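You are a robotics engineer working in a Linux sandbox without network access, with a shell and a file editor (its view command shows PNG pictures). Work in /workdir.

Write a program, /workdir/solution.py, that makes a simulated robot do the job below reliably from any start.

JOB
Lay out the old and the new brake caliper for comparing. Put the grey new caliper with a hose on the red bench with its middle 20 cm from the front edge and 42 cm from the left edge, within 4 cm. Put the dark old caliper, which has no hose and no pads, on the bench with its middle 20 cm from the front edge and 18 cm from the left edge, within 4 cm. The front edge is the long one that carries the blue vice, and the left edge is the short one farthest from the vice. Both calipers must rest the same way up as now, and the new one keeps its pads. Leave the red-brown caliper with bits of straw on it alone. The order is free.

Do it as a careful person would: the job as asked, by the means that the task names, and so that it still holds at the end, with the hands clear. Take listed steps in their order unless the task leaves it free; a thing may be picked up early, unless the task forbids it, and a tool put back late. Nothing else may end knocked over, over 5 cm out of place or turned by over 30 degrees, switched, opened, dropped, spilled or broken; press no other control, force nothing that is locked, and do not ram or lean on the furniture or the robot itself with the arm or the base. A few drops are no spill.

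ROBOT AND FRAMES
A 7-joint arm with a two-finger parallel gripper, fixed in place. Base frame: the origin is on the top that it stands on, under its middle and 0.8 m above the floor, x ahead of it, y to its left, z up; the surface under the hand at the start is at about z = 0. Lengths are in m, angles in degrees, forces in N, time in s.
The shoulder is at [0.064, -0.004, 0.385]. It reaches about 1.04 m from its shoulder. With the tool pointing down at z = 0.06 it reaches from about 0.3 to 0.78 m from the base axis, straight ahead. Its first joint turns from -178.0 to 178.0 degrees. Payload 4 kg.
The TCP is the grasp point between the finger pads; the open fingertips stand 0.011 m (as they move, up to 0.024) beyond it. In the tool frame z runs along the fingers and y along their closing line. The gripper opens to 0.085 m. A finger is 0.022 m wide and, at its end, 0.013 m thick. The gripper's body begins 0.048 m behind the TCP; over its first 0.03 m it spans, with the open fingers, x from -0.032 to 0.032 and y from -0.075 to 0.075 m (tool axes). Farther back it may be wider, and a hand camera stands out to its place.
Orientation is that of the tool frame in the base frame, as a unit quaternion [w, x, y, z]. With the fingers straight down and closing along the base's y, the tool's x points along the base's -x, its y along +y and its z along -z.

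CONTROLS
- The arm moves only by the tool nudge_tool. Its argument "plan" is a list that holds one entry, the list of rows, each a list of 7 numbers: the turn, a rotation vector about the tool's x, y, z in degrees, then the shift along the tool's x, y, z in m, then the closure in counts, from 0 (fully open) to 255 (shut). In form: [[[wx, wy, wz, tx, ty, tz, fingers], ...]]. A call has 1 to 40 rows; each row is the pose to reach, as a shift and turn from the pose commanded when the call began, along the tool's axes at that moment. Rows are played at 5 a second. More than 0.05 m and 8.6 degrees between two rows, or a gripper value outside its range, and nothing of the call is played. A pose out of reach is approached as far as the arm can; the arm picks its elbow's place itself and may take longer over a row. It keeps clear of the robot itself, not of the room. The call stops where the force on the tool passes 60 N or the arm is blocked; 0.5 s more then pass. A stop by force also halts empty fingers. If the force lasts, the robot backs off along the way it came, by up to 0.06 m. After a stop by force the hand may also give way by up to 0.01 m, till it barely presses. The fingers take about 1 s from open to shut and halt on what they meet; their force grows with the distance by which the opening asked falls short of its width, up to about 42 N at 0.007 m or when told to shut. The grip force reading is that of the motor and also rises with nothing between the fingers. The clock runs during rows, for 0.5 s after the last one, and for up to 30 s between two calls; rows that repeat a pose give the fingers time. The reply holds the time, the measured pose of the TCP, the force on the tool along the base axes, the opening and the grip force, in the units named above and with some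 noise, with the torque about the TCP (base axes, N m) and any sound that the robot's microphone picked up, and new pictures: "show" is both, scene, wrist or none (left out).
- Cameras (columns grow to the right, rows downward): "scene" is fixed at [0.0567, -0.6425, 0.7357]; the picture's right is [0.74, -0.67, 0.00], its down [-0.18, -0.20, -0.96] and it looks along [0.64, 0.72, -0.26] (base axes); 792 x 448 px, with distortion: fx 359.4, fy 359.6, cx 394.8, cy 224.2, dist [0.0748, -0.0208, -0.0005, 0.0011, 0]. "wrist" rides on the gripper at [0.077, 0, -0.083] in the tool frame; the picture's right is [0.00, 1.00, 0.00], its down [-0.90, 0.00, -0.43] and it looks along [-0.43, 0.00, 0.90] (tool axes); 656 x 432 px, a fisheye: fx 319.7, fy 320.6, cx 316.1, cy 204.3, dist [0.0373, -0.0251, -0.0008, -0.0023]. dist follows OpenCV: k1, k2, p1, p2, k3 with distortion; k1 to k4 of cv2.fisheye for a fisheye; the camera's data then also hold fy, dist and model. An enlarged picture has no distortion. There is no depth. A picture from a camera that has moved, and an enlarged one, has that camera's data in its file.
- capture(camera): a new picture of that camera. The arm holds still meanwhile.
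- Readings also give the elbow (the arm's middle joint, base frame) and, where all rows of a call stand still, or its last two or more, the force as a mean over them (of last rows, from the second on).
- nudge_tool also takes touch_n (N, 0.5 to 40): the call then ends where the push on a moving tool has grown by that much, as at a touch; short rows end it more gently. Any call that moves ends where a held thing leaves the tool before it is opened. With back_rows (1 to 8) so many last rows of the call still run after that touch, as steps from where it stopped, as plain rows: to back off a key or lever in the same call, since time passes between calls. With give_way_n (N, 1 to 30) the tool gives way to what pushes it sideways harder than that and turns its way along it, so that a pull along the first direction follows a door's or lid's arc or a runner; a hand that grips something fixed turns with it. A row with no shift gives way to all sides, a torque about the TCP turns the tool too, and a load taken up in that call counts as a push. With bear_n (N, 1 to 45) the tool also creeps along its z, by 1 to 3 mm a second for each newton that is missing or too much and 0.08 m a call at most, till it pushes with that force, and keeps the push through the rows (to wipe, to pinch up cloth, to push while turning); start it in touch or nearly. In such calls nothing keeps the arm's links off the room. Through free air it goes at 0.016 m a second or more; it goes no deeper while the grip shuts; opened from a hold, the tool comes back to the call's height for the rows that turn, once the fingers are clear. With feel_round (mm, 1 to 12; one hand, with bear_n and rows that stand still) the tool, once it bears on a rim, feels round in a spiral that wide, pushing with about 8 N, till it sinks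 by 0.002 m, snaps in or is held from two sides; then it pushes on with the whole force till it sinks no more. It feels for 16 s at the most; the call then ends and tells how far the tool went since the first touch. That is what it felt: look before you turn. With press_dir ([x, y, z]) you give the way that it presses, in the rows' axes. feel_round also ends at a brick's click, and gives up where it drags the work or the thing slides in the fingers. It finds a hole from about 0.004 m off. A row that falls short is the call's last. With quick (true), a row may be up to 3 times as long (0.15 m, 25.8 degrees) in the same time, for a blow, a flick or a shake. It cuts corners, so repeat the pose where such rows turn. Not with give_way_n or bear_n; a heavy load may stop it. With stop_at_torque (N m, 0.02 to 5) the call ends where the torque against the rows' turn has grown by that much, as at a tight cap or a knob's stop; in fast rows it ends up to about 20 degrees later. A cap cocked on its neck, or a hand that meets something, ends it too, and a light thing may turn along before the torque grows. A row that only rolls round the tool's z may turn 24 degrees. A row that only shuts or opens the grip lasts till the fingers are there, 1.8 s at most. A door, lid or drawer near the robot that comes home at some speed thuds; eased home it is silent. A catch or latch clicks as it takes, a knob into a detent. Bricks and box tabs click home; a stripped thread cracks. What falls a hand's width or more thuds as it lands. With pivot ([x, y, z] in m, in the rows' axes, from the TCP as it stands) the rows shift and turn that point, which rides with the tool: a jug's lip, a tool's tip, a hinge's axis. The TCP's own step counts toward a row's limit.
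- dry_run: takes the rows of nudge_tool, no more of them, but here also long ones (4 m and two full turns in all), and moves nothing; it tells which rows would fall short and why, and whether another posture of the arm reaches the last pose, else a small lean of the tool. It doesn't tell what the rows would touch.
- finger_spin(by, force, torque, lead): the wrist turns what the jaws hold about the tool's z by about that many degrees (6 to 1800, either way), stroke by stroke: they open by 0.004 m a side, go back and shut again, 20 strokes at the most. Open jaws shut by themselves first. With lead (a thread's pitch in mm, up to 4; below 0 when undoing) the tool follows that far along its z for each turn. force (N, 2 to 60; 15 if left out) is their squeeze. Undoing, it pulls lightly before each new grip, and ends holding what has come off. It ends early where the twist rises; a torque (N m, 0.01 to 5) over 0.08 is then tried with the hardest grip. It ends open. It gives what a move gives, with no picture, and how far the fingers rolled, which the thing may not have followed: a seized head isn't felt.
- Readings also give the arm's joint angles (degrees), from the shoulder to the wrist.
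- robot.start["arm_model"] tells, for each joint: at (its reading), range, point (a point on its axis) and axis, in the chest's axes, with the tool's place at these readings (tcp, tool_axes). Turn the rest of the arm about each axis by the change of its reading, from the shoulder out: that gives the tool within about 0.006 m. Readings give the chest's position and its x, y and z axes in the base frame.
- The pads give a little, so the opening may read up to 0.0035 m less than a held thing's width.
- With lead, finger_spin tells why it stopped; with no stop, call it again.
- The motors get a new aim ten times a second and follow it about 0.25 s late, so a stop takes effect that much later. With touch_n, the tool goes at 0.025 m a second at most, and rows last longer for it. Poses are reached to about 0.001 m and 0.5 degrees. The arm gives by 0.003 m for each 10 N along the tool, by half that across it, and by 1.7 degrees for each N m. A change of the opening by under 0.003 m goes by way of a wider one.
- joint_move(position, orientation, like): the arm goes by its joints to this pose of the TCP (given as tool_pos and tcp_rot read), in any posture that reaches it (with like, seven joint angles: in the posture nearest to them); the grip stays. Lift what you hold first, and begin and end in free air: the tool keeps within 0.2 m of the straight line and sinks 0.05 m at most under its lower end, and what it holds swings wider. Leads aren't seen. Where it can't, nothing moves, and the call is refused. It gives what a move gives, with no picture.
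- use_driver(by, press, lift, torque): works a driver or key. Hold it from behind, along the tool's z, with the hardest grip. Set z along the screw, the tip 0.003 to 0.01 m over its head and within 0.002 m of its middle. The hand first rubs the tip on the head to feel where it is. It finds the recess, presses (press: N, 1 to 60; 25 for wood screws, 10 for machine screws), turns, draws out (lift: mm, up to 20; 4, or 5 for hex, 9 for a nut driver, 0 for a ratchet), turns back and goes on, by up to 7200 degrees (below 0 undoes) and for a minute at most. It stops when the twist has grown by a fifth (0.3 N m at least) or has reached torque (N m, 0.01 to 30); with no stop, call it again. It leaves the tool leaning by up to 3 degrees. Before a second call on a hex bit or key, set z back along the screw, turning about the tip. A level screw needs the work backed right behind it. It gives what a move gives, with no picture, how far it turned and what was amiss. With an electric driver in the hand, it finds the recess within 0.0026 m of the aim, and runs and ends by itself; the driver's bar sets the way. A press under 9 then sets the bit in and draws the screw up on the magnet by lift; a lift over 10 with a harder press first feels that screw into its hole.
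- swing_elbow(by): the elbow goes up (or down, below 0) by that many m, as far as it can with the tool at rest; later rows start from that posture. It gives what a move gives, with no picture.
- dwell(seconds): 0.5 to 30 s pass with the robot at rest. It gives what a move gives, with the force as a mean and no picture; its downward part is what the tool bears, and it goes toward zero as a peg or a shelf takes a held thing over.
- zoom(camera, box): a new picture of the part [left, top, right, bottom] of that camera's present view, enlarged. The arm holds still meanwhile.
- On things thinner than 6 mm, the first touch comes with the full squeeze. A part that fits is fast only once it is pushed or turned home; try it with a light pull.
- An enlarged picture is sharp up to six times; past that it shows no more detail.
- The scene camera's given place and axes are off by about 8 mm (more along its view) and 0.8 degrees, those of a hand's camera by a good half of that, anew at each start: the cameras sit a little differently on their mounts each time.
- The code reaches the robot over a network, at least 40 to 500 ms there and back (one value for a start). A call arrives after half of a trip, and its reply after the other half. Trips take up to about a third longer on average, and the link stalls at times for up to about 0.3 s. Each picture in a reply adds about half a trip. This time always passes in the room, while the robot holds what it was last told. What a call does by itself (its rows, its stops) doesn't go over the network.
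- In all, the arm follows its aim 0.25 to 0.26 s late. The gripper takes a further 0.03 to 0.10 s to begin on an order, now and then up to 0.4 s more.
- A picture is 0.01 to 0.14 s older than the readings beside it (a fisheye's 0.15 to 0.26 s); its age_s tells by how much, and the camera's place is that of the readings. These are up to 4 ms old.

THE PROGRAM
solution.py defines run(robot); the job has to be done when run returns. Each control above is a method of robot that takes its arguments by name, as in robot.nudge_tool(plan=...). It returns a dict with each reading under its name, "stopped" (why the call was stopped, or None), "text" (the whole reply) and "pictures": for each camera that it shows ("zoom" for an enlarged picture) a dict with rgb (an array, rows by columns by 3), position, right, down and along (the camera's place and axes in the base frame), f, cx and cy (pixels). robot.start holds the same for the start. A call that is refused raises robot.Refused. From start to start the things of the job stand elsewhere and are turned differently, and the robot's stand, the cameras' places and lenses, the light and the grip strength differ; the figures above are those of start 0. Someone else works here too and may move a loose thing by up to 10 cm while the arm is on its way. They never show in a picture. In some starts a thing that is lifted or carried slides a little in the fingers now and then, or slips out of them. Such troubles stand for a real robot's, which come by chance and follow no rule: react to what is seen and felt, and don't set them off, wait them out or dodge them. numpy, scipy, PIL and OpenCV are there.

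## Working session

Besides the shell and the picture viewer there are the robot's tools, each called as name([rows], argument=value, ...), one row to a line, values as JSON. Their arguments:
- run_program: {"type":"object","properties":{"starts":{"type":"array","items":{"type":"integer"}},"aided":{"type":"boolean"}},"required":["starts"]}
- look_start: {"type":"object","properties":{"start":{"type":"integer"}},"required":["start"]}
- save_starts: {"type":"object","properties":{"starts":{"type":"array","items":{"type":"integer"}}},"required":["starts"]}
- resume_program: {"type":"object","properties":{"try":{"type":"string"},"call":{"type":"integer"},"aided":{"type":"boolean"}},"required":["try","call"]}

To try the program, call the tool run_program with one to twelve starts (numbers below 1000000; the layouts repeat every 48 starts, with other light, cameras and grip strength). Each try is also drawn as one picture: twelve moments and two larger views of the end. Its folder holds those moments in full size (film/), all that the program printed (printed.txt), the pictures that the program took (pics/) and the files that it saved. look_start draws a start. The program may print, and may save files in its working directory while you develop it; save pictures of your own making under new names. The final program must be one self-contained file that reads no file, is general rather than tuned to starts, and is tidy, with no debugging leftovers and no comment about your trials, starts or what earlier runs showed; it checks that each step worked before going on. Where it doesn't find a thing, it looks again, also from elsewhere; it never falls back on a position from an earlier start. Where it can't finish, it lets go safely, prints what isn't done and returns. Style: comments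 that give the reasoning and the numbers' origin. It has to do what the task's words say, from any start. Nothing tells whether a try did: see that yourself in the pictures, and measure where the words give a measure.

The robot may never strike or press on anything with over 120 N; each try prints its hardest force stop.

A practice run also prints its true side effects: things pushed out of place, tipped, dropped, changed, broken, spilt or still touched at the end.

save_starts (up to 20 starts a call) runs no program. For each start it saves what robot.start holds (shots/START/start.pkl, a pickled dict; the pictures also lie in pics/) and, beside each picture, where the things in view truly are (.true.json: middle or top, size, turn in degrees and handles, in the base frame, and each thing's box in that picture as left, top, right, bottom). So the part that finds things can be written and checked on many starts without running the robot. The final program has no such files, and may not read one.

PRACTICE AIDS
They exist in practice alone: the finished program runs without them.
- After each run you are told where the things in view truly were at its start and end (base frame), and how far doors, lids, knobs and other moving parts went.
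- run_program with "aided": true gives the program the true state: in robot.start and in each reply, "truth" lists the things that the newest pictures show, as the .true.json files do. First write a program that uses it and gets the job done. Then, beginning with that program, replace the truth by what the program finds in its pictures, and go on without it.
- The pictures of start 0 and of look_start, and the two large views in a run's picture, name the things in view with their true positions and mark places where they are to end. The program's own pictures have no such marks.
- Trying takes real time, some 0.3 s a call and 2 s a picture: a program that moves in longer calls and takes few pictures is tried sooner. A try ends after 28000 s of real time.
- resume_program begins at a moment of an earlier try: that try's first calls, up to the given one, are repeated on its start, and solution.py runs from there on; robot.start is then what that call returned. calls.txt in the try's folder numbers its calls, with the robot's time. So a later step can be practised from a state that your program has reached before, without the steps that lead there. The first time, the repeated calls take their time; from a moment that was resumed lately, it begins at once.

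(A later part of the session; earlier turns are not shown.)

```bash
cd /workdir; ls dev runs | head -80; wc -l dev/*.py; cat dev/build.sh; cat dev/a_see.py
```

```text
dev:
a_see.py
b_plan.py
build.sh
c_job.py
ds.py
elev.py
exp1.py
exp2.py
exp3.py
exp4.py
exp5.py
exp6.py
exp7.py
exp8.py
exp9.py
lib0.py
log.py
mont.py
mounts.pkl
ortho.py
p1.py
plot.py
sol.py
t1.py
t10.py
t11.py
t12.py
t13.py
t14.py
t15.py
t16.py
t17.py
t18.py
t19.py
t2.py
t20.py
t3.py
t4.py
t5.py
t6.py
t7.py
t8.py
t9.py
tab.py
tab2.py
z_debug.py

runs:
002_start1
004_start2
005_start2
006_start2
007_start6
007_start9
008_start2
009_start3
010_start2
011_start0
011_start1
011_start2
011_start4
012_start11
012_start12
012_start13
012_start16
012_start19
012_start22
012_start31
012_start32
012_start33
012_start5
012_start7
012_start8
013_start0
013_start5
014_start5
015_start33
015_start5
016_start12
   404 dev/a_see.py
   115 dev/b_plan.py
   355 dev/c_job.py
    11 dev/ds.py
    23 dev/elev.py
    19 dev/exp1.py
    20 dev/exp2.py
    15 dev/exp3.py
    27 dev/exp4.py
    19 dev/exp5.py
    18 dev/exp6.py
    41 dev/exp7.py
    41 dev/exp8.py
    17 dev/exp9.py
    82 dev/lib0.py
    10 dev/log.py
    14 dev/mont.py
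    18 dev/ortho.py
    25 dev/p1.py
    31 dev/plot.py
   874 dev/sol.py
    14 dev/t1.py
     8 dev/t10.py
    10 dev/t11.py
    19 dev/t12.py
     5 dev/t13.py
     8 dev/t14.py
    10 dev/t15.py
    12 dev/t16.py
     7 dev/t17.py
     9 dev/t18.py
    10 dev/t19.py
    20 dev/t2.py
     7 dev/t20.py
    22 dev/t3.py
    21 dev/t4.py
    36 dev/t5.py
    17 dev/t6.py
    22 dev/t7.py
    13 dev/t8.py
    15 dev/t9.py
    12 dev/tab.py
    12 dev/tab2.py
    62 dev/z_debug.py
  2550 total
#!/bin/sh
cd /workdir; cat dev/a_see.py dev/b_plan.py dev/c_job.py > dev/sol.py
if [ "$1" = debug ]; then cat dev/sol.py dev/z_debug.py > solution.py; else cp dev/sol.py solution.py; fi
python3 -c "import ast;ast.parse(open('/workdir/solution.py').read())"
from itertools import combinations, product

import cv2
import numpy as np
from scipy.optimize import least_squares
from scipy.spatial.transform import Rotation

# ---------------------------------------------------------------- the job
# Where the middles are to end, as (from the front edge, from the left edge).
GOALS = {"old": (0.20, 0.18), "new": (0.20, 0.42)}
TOLERANCE = 0.04
ROUNDS = 10
GOOD_ENOUGH = 0.015  # leaves over half of the tolerance for errors in seeing the edges

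# ---------------------------------------------------------------- the caliper
# Sizes are measured on enlarged pictures of the parts.  A caliper's frame has its
# origin on the bench under its middle, y from the claw to the piston housing, and z up.
# An edge is (x0, y0, x1, y1, lowest z, highest z) on the side x > 0; the other side is
# its mirror image.  Outlines run anticlockwise, so the bench shows to their right.
BODY_OUTLINE = [
    (0.000, -0.079, 0.022, -0.079, 0.008, 0.020),  # claw, between its prongs
    (0.033, -0.085, 0.050, -0.085, 0.022, 0.044),  # prong
    (0.063, -0.072, 0.073, -0.072, 0.033, 0.041),  # ear
    (0.061, -0.052, 0.061, -0.022, 0.014, 0.018),  # bridge
    (0.063, -0.002, 0.063, 0.050, 0.031, 0.039),   # guide sleeve
    (0.057, 0.056, 0.041, 0.056, 0.034, 0.040),    # its end
]
BODY_LINES = [
    (0.000, 0.015, 0.012, 0.015, 0.072, 0.072),    # step from the collar to the housing
    (0.018, 0.015, 0.028, 0.015, 0.064, 0.064),
]
BARE_OUTLINE = [
    (0.073, -0.063, 0.064, -0.063, 0.036, 0.041),  # inner face of the ear
    (0.061, -0.020, 0.061, -0.010, 0.014, 0.018),  # bridge, where a pad would cover it
]
BARE_LINES = [
    (0.000, -0.019, 0.018, -0.019, 0.057, 0.057),  # piston
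    (0.032, -0.063, 0.054, -0.063, 0.054, 0.054),  # inner face of the prong
]
PAD_OUTLINE = [
    (0.066, -0.016, 0.080, -0.016, 0.040, 0.049),  # tips of the backing plates
    (0.080, -0.011, 0.068, -0.011, 0.044, 0.052),
    (0.080, -0.057, 0.064, -0.057, 0.044, 0.052),
]
PAD_LINES = [
    (0.000, -0.028, 0.036, -0.028, 0.066, 0.066),  # the linings' edges at the gap for the disc
    (0.000, -0.045, 0.036, -0.045, 0.066, 0.066),
]
HOUSING_TOP = np.array([(x, y, 0.066) for x in (-0.012, 0, 0.012) for y in (0.0, 0.008, 0.024, 0.032)])
LINING_TOPS = np.array([(x, y, 0.066) for x in (-0.03, -0.015, 0, 0.015, 0.03) for y in (-0.022, -0.053)])

# ---------------------------------------------------------------- the hand
WIDE_OPEN = 0.0853
SURVEY, HOVER, LOW = 0.44, 0.33, 0.12  # heights of the TCP; LOW has the fingertips 3 cm over a caliper
SEAT = 0.032        # y at which the 22 mm wide fingers stand 5 mm behind the collar
SLEEVES = 0.063     # height of the TCP with the fingertips on the sleeves
BEARING = 16        # N on the sleeves that keep the fingers from riding up the housing
TRAIL = 0.015       # by so much the hand trails its aim while it drags a caliper
AXIS = np.array([0.06, 0.0])  # of the first joint, as the arm's model gives it
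REACH = (0.245, 0.72)  # from that axis with the tool pointing down: elbow shut, arm stretched
STAND = 0.225       # from that axis to the farthest corner of the plate under the arm
MAX_TWIST = 150     # the last joint ends at 175 degrees

# ---------------------------------------------------------------- colours
# Redness is (R - G) / (R + G).  The bench reads 0.25 to 0.5, in shade too; grey iron
# reads under 0.1, and the red-brown caliper lies between the two.
BENCH_RED = 0.2


class Trouble(Exception):
    """A step did not work out."""


def wrap(angle):
    return (angle + 180) % 360 - 180


def unit(angle):
    return np.array([np.cos(np.radians(angle)), np.sin(np.radians(angle))])


def bearing(point):
    return np.degrees(np.arctan2(point[..., 1], point[..., 0]))


def polar(point):
    """Radius and bearing round the arm's first joint."""
    offset = np.asarray(point)[..., :2] - AXIS
    return np.linalg.norm(offset, axis=-1), bearing(offset)


def from_polar(radius, angle, z):
    return np.array([*AXIS + radius * unit(angle), z])


def twist_at(point, yaw):
    """The angle of the last joint with the hand at that point and yaw, and the elbow upright."""
    return wrap(180 - polar(point)[1] + yaw)


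def place(poses, local):
    """Points of a caliper's frame in the base frame, for poses (..., [x, y, yaw])."""
    x, y, yaw = np.moveaxis(np.asarray(poses, float)[..., None], -2, 0)
    cos, sin = np.cos(np.radians(yaw)), np.sin(np.radians(yaw))
    a, b, z = np.asarray(local, float).T
    return np.stack([x + cos * a - sin * b, y + sin * a + cos * b, z + 0 * x], -1)


def flat_grid(centre, half, cell, z=0.0):
    """A level square of points; columns run along x and rows along y."""
    steps = np.arange(-round(half / cell), round(half / cell) + 1) * cell
    x, y = np.meshgrid(centre[0] + steps, centre[1] + steps)
    return np.stack([x, y, np.full_like(x, z)], -1)


class View:
    """A picture of the hand's camera, in which points of the base frame can be looked up."""

    def __init__(self, picture, tool_axes, mount):
        self.lens, self.tool_axes = picture, tool_axes
        self.remount(mount)
        self.fisheye = picture.get("model") == "fisheye"
        red, green, blue = cv2.split(cv2.GaussianBlur(picture["rgb"].astype(np.float32), (0, 0), 0.7))
        # The constants keep the grain of dark parts from passing for colour or for edges.
        self.redness = (red - green) / (red + green + 12)
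        self.blueness = (blue - red) / (blue + red + 12)
        self.light = np.log(red + green + blue + 30)
        # Glare adds white, which lowers the ratio but leaves R - G over 40; the floor's is under 20.
        glare = (red - green > 33) & ((red > 150) | (blue > green))
        self.bare = np.float32((self.redness > BENCH_RED) | glare)
        # Cords are only a few pixels wide, and blur lets the red shine through: widen them.
        self.surely_bare = cv2.erode(self.bare, disc(1))

    def remount(self, mount):
        """Correct the camera's given place by a shift and a turn (6 numbers, tool axes)."""
        self.position = self.lens["position"] + self.tool_axes @ mount[:3]
        given = np.array([self.lens["right"], self.lens["down"], self.lens["along"]], float)
        self.axes = Rotation.from_rotvec(self.tool_axes @ mount[3:]).apply(given)

    def pixels(self, points):
        x, y, z = np.moveaxis((points - self.position) @ self.axes.T, -1, 0)
        if self.fisheye:
            aside = np.hypot(x, y) + 1e-9
            angle = np.arctan2(aside, z)
            scale = angle * np.polyval([*self.lens["dist"][::-1], 1], np.minimum(angle, 1.2) ** 2) / aside
        else:
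            scale = 1 / np.maximum(z, 1e-3)
        f = self.lens["f"]
        return self.lens["cx"] + f * x * scale, self.lens["cy"] + self.lens.get("fy", f) * y * scale

    def sample(self, points, *images):
        """Values of the images at the points, and whether the picture shows these."""
        u, v = self.pixels(points)
        rows, columns = self.light.shape
        shown = (u >= 1) & (u <= columns - 2) & (v >= 1) & (v <= rows - 2)
        if self.fisheye:
            # The lens's circle ends about 1 rad off its axis.  From 0.11 rad below the
            # axis the fingers are in the way, but for the gap between them.
            across, down = (u - self.lens["cx"]) / self.lens["f"], (v - self.lens["cy"]) / self.lens["f"]
            shown &= (np.hypot(across, down) < 1.0) & ((down < 0.11) | ((abs(across) < 0.22) & (down < 0.55)))
        u, v = (np.atleast_2d(a).astype(np.float32) for a in (u, v))
        values = [cv2.remap(image, u, v, cv2.INTER_LINEAR).reshape(shown.shape) for image in images]
        return (*values, shown)


def bare_bench(views, points, wary=False):
    """Where some view sees red bench behind the points: nothing can be there."""
    free = np.zeros(points.shape[:-1], bool)
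    for view in views:
        bare, shown = view.sample(points, view.surely_bare if wary else view.bare)
        free |= shown & (bare > 0.5)
    return free


def calibrate(views, centre):
    """How the camera really sits on the hand (see View.remount).

    The mottled paint of the bench must lie at the same place in all views.  These need
    different turns of the hand and different places, else the camera's height stays open."""
    cell, window = 0.002, 31
    grid = flat_grid(centre, 0.45, cell)
    spread = np.array([0.005, 0.005, 0.01, 0.008, 0.008, 0.008])  # the mount's stated error
    mount = np.zeros(6)
    for _ in range(2):  # the second pass matches pictures that already nearly agree
        maps = []
        for view in views:
            view.remount(mount)
            redness, shown = view.sample(grid, view.redness)
            steep = np.linalg.norm(grid[..., :2] - view.position[:2], axis=-1) < view.position[2]
            bare = cv2.erode(np.uint8(shown & steep & (redness > BENCH_RED)), np.ones((5, 5)))
            shade = cv2.GaussianBlur(redness * bare, (0, 0), 8) / (cv2.GaussianBlur(np.float32(bare), (0, 0), 8) + 1e-3)
            paint = np.uint8(np.clip(128 + 1500 * cv2.GaussianBlur(bare * (redness - shade), (0, 0), 1), 0, 255))
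            maps.append((view, paint, cv2.erode(bare, np.ones((window, window)))[::16, ::16]))
        matches = []
        for (one, paint, clear), (other, other_paint, other_clear) in combinations(maps, 2):
            spots = np.float32(np.argwhere(clear & other_clear)[:, ::-1] * 16)
            if len(spots):
                found = cv2.calcOpticalFlowPyrLK(paint, other_paint, spots, None, winSize=(window, window), maxLevel=2)[0]
                for view, cells in ((one, spots), (other, found)):
                    points = grid[0, 0] + np.c_[cells * cell, np.zeros(len(cells))]
                    matches.append((view, (points - view.position) @ view.axes.T))

        def mismatch(trial):
            hits = []
            for view, rays in matches:
                view.remount(trial * spread)
                rays = rays @ view.axes
                hits.append(view.position[:2] - rays[:, :2] * view.position[2] / rays[:, 2:])
            gaps = [(a - b).ravel() / 0.001 for a, b in zip(hits[::2], hits[1::2])]
            return np.concatenate([*gaps, trial])

        mount = least_squares(mismatch, mount / spread, loss="cauchy").x * spread
    for view in views:
        view.remount(mount)
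    return mount


class Shape:
    """Points along the edges of a caliper, each with its outward normal."""

    def __init__(self, outline, lines, spacing=0.005):
        rows = []
        for index, (x0, y0, x1, y1, low, high) in enumerate(outline + lines):
            length = np.hypot(x1 - x0, y1 - y0)
            for part in np.linspace(0, 1, round(length / spacing) + 1):
                for side in (1, -1):
                    rows.append((side * (x0 + part * (x1 - x0)), y0 + part * (y1 - y0), low, high,
                                 side * (y1 - y0) / length, (x0 - x1) / length, 0, index < len(outline)))
        rows = np.array(rows)
        self.points, self.high, self.normals, self.on_outline = rows[:, :3], rows[:, 3], rows[:, 4:7], rows[:, 7] > 0

    def match(self, views, poses, probe):
        """From 0 to 1: how much of the shape shows at each pose, felt `probe` to either side."""
        low = place(poses, self.points)
        normals = place(poses * [0, 0, 1], self.normals)
        total = count = 0
        for view in views:
            # A face turned to the camera ends at its lower edge, one turned away at its upper.
            points = low.copy()
            points[..., 2] = np.where((normals * (view.position - low)).sum(-1) > 0, low[..., 2], self.high)
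            (red_in, light_in, shown), (red_out, light_out, _) = (
                view.sample(points + side * probe * normals, view.redness, view.light) for side in (-1, 1))
            # Half of the usual contrast counts as a whole edge, so no single edge can lead.
            outline = np.clip((red_out - red_in) / 0.15, -0.5, 1)
            line = np.minimum(abs(light_out - light_in) / 0.3, 1)
            total = total + shown * np.where(self.on_outline, outline, line * (red_in + red_out < 2 * BENCH_RED))
            count = count + shown
        return (total / np.maximum(count, 1)).mean(-1)

    def fit(self, views, pose, probes):
        """Climb to the best pose nearby, with ever finer probes.  Returns it and its match."""
        steps = np.stack(np.meshgrid(*[np.linspace(-1, 1, 5)] * 3), -1).reshape(-1, 3)
        pose = np.array(pose, float)
        for probe in probes:
            for _ in range(3):
                # A turn of probe / 0.08 rad shifts the outermost edges by one probe.
                poses = pose + steps * [probe, probe, np.degrees(probe / 0.08)]
                scores = self.match(views, poses, probe)
                weights = np.exp((scores - scores.max()) / 0.02)  # the middle of a flat peak
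                pose = weights @ poses / weights.sum()
        return pose, self.match(views, pose[None], probes[-1])[0]


SHAPES = {
    "old": Shape(BODY_OUTLINE + BARE_OUTLINE, BODY_LINES + BARE_LINES),
    "new": Shape(BODY_OUTLINE + PAD_OUTLINE, BODY_LINES + PAD_LINES),
}


def disc(radius):
    return cv2.getStructuringElement(cv2.MORPH_ELLIPSE, (2 * radius + 1, 2 * radius + 1))


PLATE_TIPS = Shape(PAD_OUTLINE[:2], [])


def identify(views, pose):
    """Which caliper lies at the pose: "old", "new" or "red-brown"."""
    def redness(part):
        samples = [view.sample(place(pose, part), view.redness) for view in views]
        values = np.concatenate([value[shown] for value, shown in samples])
        return np.median(values) if len(values) else np.nan

    if PLATE_TIPS.match(views, pose[None], 0.003)[0] < 0.35:  # about 0.8 with pads, 0 without
        return "old"
    # Against its own pads, which cancels the camera's colour cast, the grey housing is
    # redder by about 0.05 and the red-brown one by about 0.15.
    return "new" if redness(HOUSING_TOP) - redness(LINING_TOPS) < 0.10 else "red-brown"


YAWS = np.arange(-180, 180, 15)


def scan(views, bench, kind, centre, radius):
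    """Spots near the centre where a caliper could lie, and how well it matches there at each yaw."""
    grid = flat_grid(centre, radius, 0.01, z=0.03)
    free = bare_bench(views, grid)
    shown = np.any([view.sample(grid)[0] for view in views], axis=0)
    # A caliper is solid for 3 cm round its middle, and has bench beside it within 10 cm.
    likely = cv2.erode(np.uint8(shown & ~free), disc(3)) & cv2.dilate(np.uint8(free), disc(10))
    spots = grid[(likely > 0) & bench.holds(grid)][:, :2]
    if not len(spots):
        return spots, None
    return spots, np.array([SHAPES[kind].match(views, np.c_[spots, np.full(len(spots), yaw)], 0.008) for yaw in YAWS])


def likely_spots(views, bench, kind, here):
    """Up to six separate spots within reach that deserve a closer look; of equals, the nearest first."""
    spots, scores = scan(views, bench, kind, AXIS, REACH[1])
    for _ in range(6):
        if len(spots):
            best = spots[np.argmax(scores.max(0) - 0.4 * np.linalg.norm(spots - here, axis=1))]
            yield best
            apart = np.linalg.norm(spots - best, axis=1) > 0.13
            spots, scores = spots[apart], scores[:, apart]


def search(views, bench, kind, centre, radius):
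    """The pose near the centre at which a caliper of that kind shows best in one of the views, or None."""
    fits = []
    for index, view in enumerate(views):
        spots, scores = scan([view], bench, kind, centre, radius)
        for _ in range(8 if len(spots) else 0):
            turn, spot = np.unravel_index(scores.argmax(), scores.shape)
            pose, score = SHAPES[kind].fit([view], [*spots[spot], YAWS[turn]], (0.006, 0.003))
            if score > 0.45 and identify([view], pose) == kind:
                fits.append((score + 0.1 * index, pose))  # it may have been moved: a later view leads
            near = np.linalg.norm(spots - spots[spot], axis=1) < 0.04
            scores[np.ix_(abs(wrap(YAWS - YAWS[turn])) <= 30, near)] = -1
    return max(fits, key=lambda fit: fit[0])[1] if fits else None


class Bench:
    """The rectangle round the red top, as far as the views show it."""

    def __init__(self, views):
        cell = 0.005
        grid = flat_grid((0, 0), 1.4, cell)
        # Opening drops cords and other thin red things; the top is the largest patch left.
        red = cv2.morphologyEx(np.uint8(bare_bench(views, grid)), cv2.MORPH_OPEN, disc(2))
        _, labels, stats, _ = cv2.connectedComponentsWithStats(red)
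        areas = stats[1:, cv2.CC_STAT_AREA] * cell ** 2
        if not len(areas) or areas.max() < 0.2:
            raise Trouble("the red bench is not in view")
        top = np.uint8(labels == 1 + areas.argmax())
        # Only the outer rim within reach gives the angle: the rest borders on what hides the top.
        hull = cv2.fillConvexPoly(np.zeros_like(top), cv2.convexHull(cv2.findNonZero(top)), 1)
        rim = grid[(top > cv2.erode(top, disc(1))) & (hull > cv2.erode(hull, disc(3)))][:, :2]
        rim = rim[np.linalg.norm(rim, axis=1) < 0.9]

        def straightness(angle):
            # Seen along a straight edge, the rim's points pile up.
            piles = [np.histogram(rim @ unit(angle + side), np.arange(-2, 2, cell))[0] for side in (0, 90)]
            return sum((np.convolve(pile, [1, 2, 1]) ** 2).sum() for pile in piles)

        angle = max(np.arange(0, 90, 0.2), key=straightness)
        self.outward = np.array([unit(angle + side) for side in (0, 90, 180, 270)])
        # An edge lies where the top is still 15 cm broad: a stray patch is narrower.
        self.edges = np.zeros(4)
        for side, outward in enumerate(self.outward):
            offsets = np.sort(grid[top > 0][:, :2] @ outward)[::-1]
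            many = round(0.15 * 0.02 / cell ** 2)
            self.edges[side] = offsets[np.argmax(offsets[:-many] - offsets[many:] < 0.02)]
        first_long = int(self.edges[0] + self.edges[2] > self.edges[1] + self.edges[3])
        self.long_sides, self.short_sides = [first_long, first_long + 2], [1 - first_long, 3 - first_long]

    def inside(self, points):
        """How far the points lie inside each of the four edges."""
        return self.edges - points[..., :2] @ self.outward.T

    def holds(self, points):
        return (self.inside(points) > 0).all(-1)

    def find_vice(self, view):
        """The largest patch of strong blue that stands at a long edge, or None."""
        # Walls and floor give the camera's colour cast.  Over it blue paint reads about 0.45,
        # and blue-grey things under 0.3.  Opening drops thin things: clamps, shelf posts.
        cast = np.median(view.blueness[(view.redness < 0.1) & (view.light > np.log(90))])
        solid = cv2.morphologyEx(view.blueness - cast, cv2.MORPH_OPEN, disc(4))
        cell = 0.01
        grid = flat_grid((0, 0), 1.6, cell, z=0.08)  # about the middle of a vice's height
        inside = self.inside(grid)
        at_edge = (abs(inside[..., self.long_sides]).min(-1) < 0.2) & (inside.min(-1) > -0.3)
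        _, labels, stats, _ = cv2.connectedComponentsWithStats(np.uint8(at_edge & (view.sample(grid, solid)[0] > 0.33)))
        areas = stats[1:, cv2.CC_STAT_AREA] * cell ** 2
        if not len(areas) or areas.max() < 0.005:
            return None
        return grid[labels == 1 + areas.argmax()][:, :2].mean(0)

    def goals(self, vice, close_views=()):
        """Front is the long edge at the vice, left the short edge farthest from it."""
        inside = self.inside(vice)
        sides = [min(self.long_sides, key=lambda side: abs(inside[side])),
                 max(self.short_sides, key=lambda side: inside[side])]
        edges, outward = self.edges[sides], self.outward[sides]
        # The rectangle may be 2 cm out: from beyond an edge, the red frame under the top shows
        # too.  So measure both edges again next to their corner, in views from over the top.
        across, along = np.meshgrid(np.arange(-0.06, 0.06, 0.001), np.arange(-0.35, -0.05, 0.01))
        for edge, offsets in enumerate([(across, along), (along, across)]):
            points = np.dstack([(edges + np.dstack(offsets)) @ outward, np.zeros_like(along)])
            rim = [line[bare].max() for line, bare in zip(across, bare_bench(close_views, points)) if bare.any()]
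            if rim:
                edges[edge] += np.median(rim)
        return {kind: (edges - margins) @ outward for kind, margins in GOALS.items()}
```

```bash
cd /workdir; cat dev/b_plan.py
```

```text
# ---------------------------------------------------------------- the way over the bench
def chain(corners):
    """Points about 15 mm apart along a line through the (x, y) corners."""
    legs = [np.linspace(a, b, int(np.ceil(np.linalg.norm(np.subtract(b, a)) / 0.015)) + 1)
            for a, b in zip(corners, corners[1:])]
    return np.pad(np.concatenate(legs), ((0, 0), (0, 1)))


# What must keep clear, in the caliper's frame: its body on the bench, and 10 to 16 cm
# above the bench the stiff hose, the knuckles of the hand and the hand's camera.
FLANK = [(0.052, -0.088), (0.083, -0.064), (0.083, -0.010), (0.063, 0.057), (0.025, 0.087)]
BODY = chain(FLANK + [(-x, y) for x, y in FLANK[::-1]] + FLANK[:1])
HOSE = chain([(0.0, 0.09), (-0.04, 0.135), (-0.135, 0.165)])
KNUCKLES = np.concatenate([chain([(x, SEAT - 0.03), (x, SEAT + 0.03)]) for x in (-0.068, 0.068)])
# The hand's yaw is the caliper's plus `side`: +90 has the camera over the claw, -90 behind.
CAMERA = {side: chain([(-0.04, SEAT - 0.11 * np.sign(side)), (0.04, SEAT - 0.11 * np.sign(side))]) for side in (90, -90)}


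class Clearance:
    """Distance to the nearest thing at some heights; below 0 inside it.

    All that no view shows to be empty counts as a thing, but for the caliper itself."""

    CELL = 0.004

    def __init__(self, views, centre, heights, own, margin):
        grid = flat_grid(centre, 0.6, self.CELL)
        self.corner = grid[0, 0, :2]
        itself = np.zeros(grid.shape[:2], np.uint8)
        cv2.fillConvexPoly(itself, cv2.convexHull(np.int32(self.cells(own).round())), 1)
        free = cv2.dilate(itself, disc(round(margin / self.CELL)))
        empty = [bare_bench(views, grid + [0, 0, z], wary=True) for z in heights]
        # The robot's stand hides its surroundings.  Its plate is over a caliper's top, and
        # the arm itself knows where it is, so only what lies on the bench counts there.
        at_stand = polar(grid)[0] < STAND + 0.08
        free |= np.where(at_stand, empty[0] | (heights[0] > SLEEVES), np.all(empty, axis=0))
        outside, inside = (cv2.distanceTransform(mask, cv2.DIST_L2, 5) for mask in (free, 1 - free))
        self.distance = (outside - inside) * self.CELL

    def cells(self, points):
        return np.float32((points[..., :2] - self.corner) / self.CELL)

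    def at(self, points):
        cells = self.cells(points).reshape(-1, points.shape[-2], 2)
        return cv2.remap(self.distance, cells, None, cv2.INTER_LINEAR).reshape(points.shape[:-1])


def swept(poses):
    """How far the caliper's rim moves from each pose to the next."""
    steps = np.diff(poses, axis=-2)
    return np.linalg.norm(steps[..., :2], axis=-1) + 0.08 * np.radians(abs(steps[..., 2]))


def pulled(poses):
    """How far the caliper moves housing first from each pose to the next.

    In all other directions the fingers bear against the housing or its collar.  In this one
    only friction holds, and they creep along the housing by about a fifth of the way."""
    steps, yaws = np.diff(poses, axis=-2), np.radians(poses[..., 1:, 2])
    return np.maximum(steps[..., 1] * np.cos(yaws) - steps[..., 0] * np.sin(yaws), 0)


def plan_routes(views, kind, start, goal):
    """Ways to slide the caliper to the goal, the best first: its poses, and the side for the hand."""
    hose = HOSE if kind == "new" else HOSE[:0]
    centre = (start[:2] + goal) / 2
    low = Clearance(views, centre, np.arange(0.005, 0.06, 0.0125), place(start, BODY), 0.006)
    high = Clearance(views, centre, np.arange(0.10, 0.16, 0.0125), place(start, np.vstack([BODY, hose])), 0.02)
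    # Each route has four straight legs; these weights spread 49 poses over its five corners.
    spread = np.array([np.interp(np.linspace(0, 4, 49), range(5), corner) for corner in np.eye(5)]).T

    def burden(poses, side):
        """Nearness to things and to the arm's limits.  It costs e times more with every 12 mm,
        so a route keeps to the middle of a gap."""
        hand = place(poses, [(0, SEAT, 0)])[..., 0, :]
        radius, angle = polar(hand)
        # Depth in a blind spot says little, so high up it costs no more than touching.
        gaps = np.concatenate([np.maximum(low.at(place(poses, BODY)), -0.02),
                               np.maximum(high.at(place(poses, np.vstack([KNUCKLES, CAMERA[side], hose]))), 0),
                               polar(place(poses, KNUCKLES[::2]))[0] - STAND,
                               np.stack([radius - REACH[0] - 2 * TRAIL, REACH[1] - radius], -1)], -1)
        twist = twist_at(hand[:, :1], start[2] + side) + poses[..., 2] - start[2] - (angle - angle[:, :1])
        return np.exp(-gaps / 0.012).sum(-1) + np.maximum(abs(twist) - MAX_TWIST, 0) ** 2 / 10

    def creep_cost(poses):
        return 10 * np.maximum(pulled(poses).sum(-1) - 0.03, 0)

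    def route_cost(corners, side):
        poses = spread @ corners
        return (swept(poses) * (1 + burden(poses, side)[:, 1:])).sum(-1) + creep_cost(poses)

    def ending_cost(ending):
        side, turn = ending
        poses = np.array([[start, [*goal, start[2] + turn]]])
        # From behind, the camera sees less of the caliper, and would be close over a hose.
        handicap = 0 if side > 0 else 5.0 if kind == "new" else 0.2
        return (swept(poses) + creep_cost(poses)).sum() + 0.05 * burden(poses, side).sum() + handicap

    for side, turn in sorted(product((90, -90), range(-120, 121, 15)), key=ending_cost)[:12]:
        # Draw routes at random, and draw again round the best tenth.
        random = np.random.default_rng(0)
        corners = np.linspace(start, [*goal, start[2] + turn], 5)
        scatter = np.array([(0, 0, 0), *[(0.05, 0.05, 20)] * 3, (0, 0, 0)])
        for _ in range(30):
            routes = corners + scatter * random.normal(size=(300, 5, 3))
            best = routes[np.argsort(route_cost(routes, side))[:30]]
            corners, scatter = best.mean(0), 0.6 * best.std(0) + 0.4 * scatter
        along = np.r_[0, np.cumsum(swept(corners))]
        stations = np.linspace(0, along[-1], int(along[-1] / 0.008) + 2)
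        route = np.stack([np.interp(stations, along, column) for column in corners.T], -1)
        if low.at(place(route, BODY)).min() > -0.015:  # no deeper than a blur or a blind spot explains
            # The sleeves end 24 mm behind the seat: after 8 cm of pulling, take a new hold.
            yield route[:np.searchsorted(np.cumsum(pulled(route)), 0.08) + 1], side
```

```bash
cd /workdir; cat dev/c_job.py; cat dev/z_debug.py
```

```text
# ---------------------------------------------------------------- the arm
def tool_axes(yaw, lift=0.0):
    """Fingers down, the camera looking toward `yaw`; `lift` raises its gaze."""
    turn, tip = (Rotation.from_euler(axis, angle, degrees=True).as_matrix() for axis, angle in (("z", yaw), ("y", -lift)))
    return turn @ np.diag([-1.0, 1.0, -1.0]) @ tip


class Arm:
    """Turns poses in the base frame into the rows of nudge_tool."""

    def __init__(self, robot):
        self.robot, self.reading, self.opening = robot, robot.start, WIDE_OPEN
        self.halt = None  # why the last move ended early
        self.aim_here()

    @property
    def position(self):
        return np.array(self.reading["tool_pos"], float)

    @property
    def axes(self):
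        return Rotation.from_quat(np.roll(self.reading["tcp_rot"], -1)).as_matrix()

    @property
    def force(self):
        return np.array(self.reading["ft_force"], float)

    @property
    def yaw(self):
        return bearing(self.axes[:, 1]) - 90

    @property
    def twist(self):
        joint = self.reading["joint angles"][6]
        return joint + wrap(twist_at(self.position, self.yaw) - joint)

    def aim_here(self):
        """Rows count from the commanded pose, which in free air is the measured one."""
        self.aim, self.aim_axes = self.position, self.axes

    def rows(self, poses):
        fingers = round(255 * (1 - self.opening / WIDE_OPEN))
        return [[[*Rotation.from_matrix(self.aim_axes.T @ axes).as_rotvec(degrees=True).tolist(),
                  *(self.aim_axes.T @ (position - self.aim)).tolist(), fingers] for position, axes in poses]]

    def can_pass(self, poses):
        """Whether the arm reaches all of up to 40 (position, axes) poses, one after the other."""
        return "fall short" not in self.robot.dry_run(plan=self.rows(poses))["text"]

    def play(self, poses, step=0.04, turn=8.0, **options):
        """Pass through the (position, axes) poses.  False if the robot halted on the way."""
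        path = [(self.aim, self.aim_axes)]
        for target, axes in poses:
            origin, origin_axes = path[-1]
            spin = Rotation.from_matrix(origin_axes.T @ axes).as_rotvec()
            count = int(max(np.linalg.norm(target - origin) / step, np.degrees(np.linalg.norm(spin)) / turn)) + 1
            path += [(origin + part * (target - origin), origin_axes @ Rotation.from_rotvec(part * spin).as_matrix())
                     for part in np.arange(1, count + 1) / count]
        for first in range(1, len(path), 20):  # 20 rows stay under half a turn
            piece = path[first:first + 20]
            self.reading = self.robot.nudge_tool(plan=self.rows(piece), **options)
            self.halt = self.reading["stopped"] or ("out of reach" if "out of reach" in self.reading["text"] else None)
            if self.halt:
                self.aim_here()
                return False
            self.aim, self.aim_axes = piece[-1]
        return True

    def move(self, target, axes=None, via=(), **options):
        """Go through free air, and make sure of having arrived."""
        pose = (np.array(target, float), tool_axes(self.yaw) if axes is None else axes)
        for _ in range(2):
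            # The repeated pose lets the arm, which follows 0.25 s late, come to rest.
            self.play([*via, pose, pose], **options)
            self.aim_here()
            off = np.linalg.norm(self.position - pose[0])
            if off < 0.004:
                return
            if off > 0.03 or self.reading["stopped"]:
                break
            via = ()
        raise Trouble(f"the hand did not get to {pose[0].round(2).tolist()}: {self.halt}")

    def travel(self, target, yaw, lift=0.0):
        """Swing round the base, turning the wrist the way that keeps it off its limit."""
        here, gaze = self.position, unit(self.yaw)
        begin = [*polar(here), here[2], self.twist, np.degrees(np.arcsin(self.axes[:2, 2] @ gaze))]
        end = [*polar(target), target[2], twist_at(target, yaw), lift]
        change = np.subtract(end, begin)
        count = int(max(abs(change[1]) / 3, (abs(change[1] + change[3]) + abs(change[4])) / 7.5)) + 1
        via = [(from_polar(radius, angle, z), tool_axes(angle - 180 + twist, tip))
               for radius, angle, z, twist, tip in np.linspace(begin, end, count + 1)[1:-1]]
        self.move(target, tool_axes(yaw, lift), via)


# ---------------------------------------------------------------- the work
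def above(spot, height=HOVER):
    """The point over a spot, or the nearest that the arm reaches well at such a height."""
    radius, angle = polar(spot)
    radius = np.clip(radius, 0.30, 0.65)
    # Lower near the base: with the upper arm upright, the elbow is free to swing aside.
    return from_polar(radius, angle, height - 0.7 * max(0.39 - radius, 0))


def close_above(spot):
    """The lowest point over a spot from which to look at a caliper."""
    # With the elbow shut the TCP keeps REACH[0] from a point 0.08 high on the first joint's axis.
    rise = np.sqrt(max((REACH[0] + 0.02) ** 2 - polar(spot)[0] ** 2, 0))
    return np.array([*spot[:2], max(LOW, 0.08 + rise)])


def hand_poses(route, side, z):
    """Where the hand is while it holds the caliper at these poses."""
    return [(place(pose, [(0, SEAT, z)])[0], tool_axes(pose[2] + side)) for pose in route]


class Job:
    def __init__(self, robot):
        self.robot, self.arm = robot, Arm(robot)
        self.mount = np.zeros(6)
        self.bench = self.goals = self.overview = None
        self.last_seen = {}
        self.way_up = None  # where the hand rises again, while it is down at a caliper
        self.misses = dict.fromkeys(GOALS, np.inf)

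    # ---- looking
    def look(self):
        return View(self.robot.capture(camera="wrist")["pictures"]["wrist"], self.arm.axes, self.mount)

    def look_round(self, point, twists=(-90, 90)):
        """Views from one point.  The fingers hide one side, so the wrist turns between them."""
        views = []
        for twist in sorted(twists, reverse=bool(self.arm.twist > 0)):
            self.arm.travel(point, polar(point)[1] - 180 + twist)
            views.append(self.look())
        return views

    def confirm(self, view, kind, pose):
        """The exact pose from an enlarged part of the present view; None if it is not that caliper."""
        middle = np.array([*pose[:2], 0.04])
        half = view.lens["f"] * 0.15 / np.linalg.norm(middle - view.position)
        last = np.array(view.light.shape[::-1]) - 1
        box = [int(value) for side in (-half, half) for value in np.clip(np.add(view.pixels(middle), side), 0, last)]
        close = [View(self.robot.zoom(camera="wrist", box=box)["pictures"]["zoom"], self.arm.axes, self.mount)]
        pose, score = SHAPES[kind].fit(close, pose, (0.004, 0.002))
        # A caliper that lies upright and in plain view matches by about 0.9, clutter by under 0.5.
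        return pose if score > 0.65 and identify(close, pose) == kind else None

    def find_bench(self):
        self.arm.move([*self.arm.position[:2], SURVEY])
        home = polar(self.arm.position)[1]
        views = []
        for offset in (0, 60, -60, 120, -120):
            if abs(home + offset) > 170:
                continue
            views += self.look_round(from_polar(0.39, home + offset, SURVEY), (-135, -45, 45, 135))
            try:
                self.bench = Bench(views)
                return views
            except Trouble:
                pass
        raise Trouble("the red bench was not found")

    def find_vice(self, views):
        """Look along the bench, first toward the end that has not come into view."""
        back = max(self.bench.long_sides, key=lambda side: self.bench.edges[side])
        ends = sorted(self.bench.short_sides, key=lambda side: self.bench.edges[side])
        across, alongs = self.bench.outward[back], self.bench.outward[ends]
        for along in alongs:
            # From well out over the bench the robot's own column does not hide the far corners.
            for angle in (50, 75, 30):
                point = from_polar(0.43, bearing(unit(angle) @ [-alongs[0], across]), SURVEY)
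                self.arm.travel(point, bearing(along - 0.12 * across), lift=28)
                views.append(self.look())
                vice = Bench(views).find_vice(views[-1])
                if vice is not None:
                    return vice
        raise Trouble("the blue vice was not found, so the bench's edges cannot be named")

    def survey(self):
        """Find the bench and the two places on it.  Returns views from over these."""
        views = self.find_bench()
        vice = self.find_vice(views)
        self.goals = Bench(views).goals(vice)
        over_goals = self.look_over_goals()
        self.overview = views + over_goals
        self.mount = calibrate(self.overview, (views[0].position + over_goals[0].position) / 2)
        self.bench = Bench(self.overview)
        self.goals = self.bench.goals(vice, over_goals)
        return over_goals

    def look_over_goals(self):
        return self.look_round(above((self.goals["old"] + self.goals["new"]) / 2, HOVER + 0.03))

    def note(self, kind, pose):
        self.last_seen[kind], self.misses[kind] = pose[:2], np.linalg.norm(pose[:2] - self.goals[kind])

    def measure_misses(self, view):
        """Note how far each caliper lies from its place, if it is near there."""
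        for kind, goal in self.goals.items():
            guess = search([view], self.bench, kind, goal, 0.1)
            pose = None if guess is None else self.confirm(view, kind, guess)
            if pose is not None:
                self.note(kind, pose)

    def places_to_look(self, kind):
        if kind in self.last_seen:
            yield self.last_seen[kind]
        yield from likely_spots(self.overview, self.bench, kind, self.goals[kind])
        # Failing that, all of the bench within reach, outward from the caliper's place.
        spots = [from_polar(0.58 if angle % 2 else 0.38, angle, 0)[:2] for angle in range(-165, 166, 15)]
        yield from sorted(filter(self.bench.holds, spots), key=lambda spot: np.linalg.norm(spot - self.goals[kind]))

    def locate(self, kind):
        """The caliper's pose as seen just now from straight above, and the views from there."""
        for spot in self.places_to_look(kind):
            for _ in range(3):
                views = self.look_round(above(spot))
                guess = search(views, self.bench, kind, spot, 0.2)  # it may have been moved by 10 cm
                if guess is None:
                    break
                if np.linalg.norm(guess[:2] - spot) < 0.04:
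                    pose = self.confirm(views[-1], kind, guess)
                    if pose is None:
                        break
                    self.note(kind, pose)
                    return pose, views
                spot = guess[:2]
        raise Trouble(f"the {kind} caliper was not found")

    # ---- handling
    def choose_route(self, kind, pose, views):
        """The best route that the arm can follow.  It leaves the hand turned for it, over the caliper."""
        for route, side in plan_routes(views, kind, pose, self.goals[kind]):
            self.arm.travel(above(pose), pose[2] + side)
            poses = hand_poses(route[np.linspace(0, len(route) - 1, 30).astype(int)], side, SLEEVES)
            # The aim runs ahead of the hand, so the reach must hold beyond the end too.
            (before, _), (end, axes) = poses[-5], poses[-1]
            if self.arm.can_pass([*poses, (end + TRAIL * np.r_[unit(bearing(end - before)), 0], axes)]):
                return route, side
        raise Trouble(f"there is no clear way to slide the {kind} caliper to its place")

    def check_unmoved(self, kind, pose):
        """Someone may have moved the caliper while the hand was on its way.  Returns its pose now."""
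        seen, score = SHAPES[kind].fit([self.look()], pose, (0.008, 0.004, 0.002))
        if score < 0.45 or np.linalg.norm(seen[:2] - pose[:2]) > 0.007 or abs(seen[2] - pose[2]) > 5:
            raise Trouble(f"the {kind} caliper is no longer where it was seen")
        return seen

    def bear_down(self):
        """The aim's height for the right push on the sleeves; the arm gives 0.3 mm for each newton."""
        return self.arm.aim[2] + np.clip(0.00025 * (self.arm.force[2] - BEARING), -0.003, 0.003)

    def take_hold(self, kind, pose, side):
        """Stand the fingertips on the guide sleeves and close them on the housing."""
        arm = self.arm
        self.check_unmoved(kind, pose)
        arm.opening, self.way_up = 0.076, pose[:2]  # 5 mm of play on each side of the housing
        # Straight over its middle the view was clear.  Feel the way down all the same.
        arm.move(close_above(pose), touch_n=8)
        seen = self.check_unmoved(kind, pose)
        [(over, axes)] = hand_poses([seen], side, 0.09)
        arm.move(over, axes, touch_n=8)
        touched = not arm.play(hand_poses([seen], side, SLEEVES - 0.012), step=0.01, touch_n=6)
        if not touched or abs(arm.position[2] - SLEEVES) > 0.006:
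            raise Trouble(f"the fingertips did not come down on the {kind} caliper's sleeves")
        # A light squeeze only: a hard one drives the fingers up off the round housing.
        arm.opening = 0.056
        arm.play([(arm.aim - [0, 0, 0.006], axes)] * 6)
        arm.play([(np.array([*arm.aim[:2], self.bear_down()]), axes)] * 2)
        self.check_hold(kind)

    def check_hold(self, kind):
        """Just over the sleeves the housing is 0.06 wide."""
        if not (0.0565 < self.arm.reading["width"] < 0.066 and -0.004 < self.arm.position[2] - SLEEVES < 0.011):
            raise Trouble(f"the fingers have no hold on the {kind} caliper")

    def slide(self, kind, route, side):
        arm = self.arm

        def drag(poses, **options):
            arrived = arm.play(poses, touch_n=32, **options)  # the bench's friction takes 15 to 20 N
            self.last_seen[kind] = self.way_up = arm.position[:2] - SEAT * unit(arm.yaw - side + 90)
            if not arrived:
                raise Trouble(f"sliding the {kind} caliper ended early: {arm.halt}")
            self.check_hold(kind)

        for first in range(0, len(route), 10):
            drag(hand_poses(route[first:first + 10], side, self.bear_down()))
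        # Under the load the hand trails its aim: aim on by what is missing.
        [(end, axes)] = hand_poses(route[-1:], side, 0)
        for _ in range(3):
            missing = (end - arm.position) * [1, 1, 0]
            if not 0.005 < np.linalg.norm(missing) < 2 * TRAIL:
                break
            drag([(arm.aim + missing, axes)] * 2, step=0.005)

    def let_go(self):
        """Release whatever is in the fingers and rise the way the hand came down."""
        arm = self.arm
        if self.way_up is not None:
            # First take the sideways load off, or the arm springs on as the fingers open.
            arm.play([(np.array([*arm.position[:2], arm.aim[2]]), arm.aim_axes)] * 2)
            arm.opening = 0.076
            arm.play([(arm.position, arm.aim_axes)] * 4)
            arm.aim_here()
            via = [[*arm.position[:2], LOW - 0.02], close_above(self.way_up)]
            arm.move(above(self.way_up), via=[(np.array(point), arm.axes) for point in via if point[2] > arm.position[2]])
        arm.opening, self.way_up = WIDE_OPEN, None

    def bring(self, kind, views):
        pose, close_views = self.locate(kind)
        if self.misses[kind] <= GOOD_ENOUGH:
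            return
        views = views + close_views
        if self.misses[kind] > 0.25:  # a long way needs a look from its middle too
            views += self.look_round(above((pose[:2] + self.goals[kind]) / 2))
        route, side = self.choose_route(kind, pose, views)
        self.misses = dict.fromkeys(GOALS, np.inf)  # from here on, either may get shifted
        self.take_hold(kind, pose, side)
        self.slide(kind, route, side)

    def work(self):
        """Bring one caliper at a time, until both have been seen in their places."""
        views = self.survey()
        setbacks = dict.fromkeys(GOALS, 0)
        for rounds_left in range(ROUNDS, -1, -1):
            self.measure_misses(views[-1])
            waiting = [kind for kind in GOALS if self.misses[kind] > GOOD_ENOUGH]
            if not waiting or not rounds_left:
                return
            # The old one goes first and clears the way.  After two setbacks the other has a turn.
            kind = min(waiting, key=lambda kind: setbacks[kind] // 2)
            try:
                self.bring(kind, views)
            except (Trouble, self.robot.Refused) as trouble:
                print(f"Looking again: {trouble}.")
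                setbacks[kind] += 1
            self.let_go()
            views = self.look_over_goals()


def run(robot):
    job = Job(robot)
    try:
        job.work()
    except (Trouble, robot.Refused) as trouble:
        print(f"Stopped: {trouble}.")
    for kind, miss in job.misses.items():
        if miss < TOLERANCE:
            print(f"The {kind} caliper lies upright {miss * 1000:.0f} mm from its place.")
        else:
            print(f"Not done: the {kind} caliper is not in its place.")


# ===== practice only: log truth and keep the pictures =====
import pickle, time
_real_run = run
_NAMES = {'new': 'grey-brown brake caliper', 'old': 'old dirty brake caliper'}
class _Spy:
    def __init__(s, robot):
        s.r = robot; s.start = robot.start; s.Refused = robot.Refused; s.seen = {}; s.last = robot.start; s.log = []; s.held = None; s.note(robot.start)
    def note(s, rep):
        if 'tool_pos' in rep: s.last = rep
        for t in rep.get('truth', []):
            k = t['name']
            if 'size' in t and 'centre' in t and 'pad' not in k and 'guide' not in k:
                if k in s.seen and k != s.held and np.linalg.norm(np.subtract(s.seen[k]['centre'], t['centre'])) > .004:
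                    print('  MOVED t', s.last['time'], k[:14], np.round(1e3 * np.subtract(t['centre'], s.seen[k]['centre'])).tolist(), wrap(t['yaw'] - s.seen[k]['yaw']), t['tilt'])
                s.seen[k] = t
    def __getattr__(s, name):
        def call(**kw):
            rep = getattr(s.r, name)(**kw); s.note(rep)
            if rep.get('stopped') and 'as much as' not in rep['stopped']: print('  STOP', rep['stopped'][:90])
            if name == 'dry_run' and 'fall short' in rep['text']: print('  DRY', rep['text'][:110])
            if name == 'nudge_tool' and 'out of reach' in rep['text']: print('  SHORT', rep['text'][rep['text'].index('out of reach') + 45:][:90])
            if name == 'nudge_tool': s.log.append((s.held, rep['time'], rep['tool_pos'], rep['tcp_rot'], rep['ft_force'], rep['ft_torque'], rep['width'], rep['joint angles'], {k: (v['centre'], v['yaw'], v['tilt']) for k, v in s.seen.items() if k in _NAMES.values()}))
            return rep
        return call
    def err(s, kind, pose):
        t = s.seen.get(_NAMES[kind])
        return None if t is None else [*np.round(1e3 * (pose[:2] - t['centre'][:2])).tolist(), round(float(wrap(pose[2] - t['yaw'])))]
def run(robot):
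    spy = _Spy(robot); g = globals(); keep = []
    pack = lambda vs: [(v.lens, v.tool_axes) for v in vs]
    def after(obj, name, fn):
        real = obj[name] if isinstance(obj, dict) else getattr(obj, name)
        def w(*a, **k):
            t0 = time.process_time(); r = real(*a, **k); fn(r, *a, dt=time.process_time() - t0); return r
        obj.__setitem__(name, w) if isinstance(obj, dict) else setattr(obj, name, w)
    J = {}
    def on_survey(r, job, dt):
        J['job'] = job; t = spy.seen.get(_NAMES['new'])
        keep.append(dict(what='survey', views=pack(job.overview), mount=job.mount, goals=job.goals, truth=dict(spy.seen)))
        if t:
            rot = round((t['yaw'] + 110.4) / 45) * 45; c, s_ = unit(rot); R = np.array([[c, -s_], [s_, c]]); o = np.array(t['centre'][:2]) - R @ [.4545, .534]
            J['loc'] = lambda p: np.round(R.T @ (p[:2] - o), 3).tolist(); J['rot'] = rot
            print('t', spy.last['time'], 'rot', rot, 'views', len(job.overview), 'goals', [J['loc'](v) for v in job.goals.values()], 'mount', np.round(job.mount[:3] * 1e3).tolist())
    after(Job, 'survey', on_survey)
    after(Job, 'locate', lambda r, job, kind, dt: print('t', spy.last['time'], kind, 'located err', spy.err(kind, r[0])))
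    def on_plan(r, job, kind, start, views, dt):
        keep.append(dict(what='plan', views=pack(views), mount=job.mount, kind=kind, start=start, goal=job.goals[kind], route=r[0], side=r[1], truth=dict(spy.seen)))
        print('  side', r[1], 'n', len(r[0]), 'turn', np.round(r[0][:, 2] - start[2])[np.linspace(0, len(r[0]) - 1, 5).astype(int)].tolist(), '%.0fs' % dt)
    after(Job, 'choose_route', on_plan)
    def state(tag, job):
        l = spy.last; print('  ', tag, 'z', l['tool_pos'][2], 'w', l['width'], 'F', np.round(l['ft_force']).tolist(), 'lag', np.round(1e3 * (job.arm.position - job.arm.aim)).tolist(), 'j', np.round(l['joint angles'])[[2, 3, 6]].tolist())
    def on_hold(r, job, kind, *a, dt): spy.held = _NAMES[kind]; state('hold', job)
    after(Job, 'take_hold', on_hold)
    after(Job, 'slide', lambda r, job, *a, dt: state('slid', job))
    def on_look(*a, dt): spy.held = None
    after(Job, 'look_over_goals', on_look)
    try: _real_run(spy)
    finally:
        if 'loc' in J: print('t', spy.last['time'], 'max j3', max(abs(l[7][2]) for l in spy.log), 'true ends', [J['loc'](np.array(spy.seen[n]['centre'])) for n in _NAMES.values()])
        pickle.dump(keep, open('keep.pkl', 'wb')); pickle.dump(spy.log, open('log.pkl', 'wb'))
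```

```bash
cd /workdir; dev/build.sh debug
```

```text
(no output)
```

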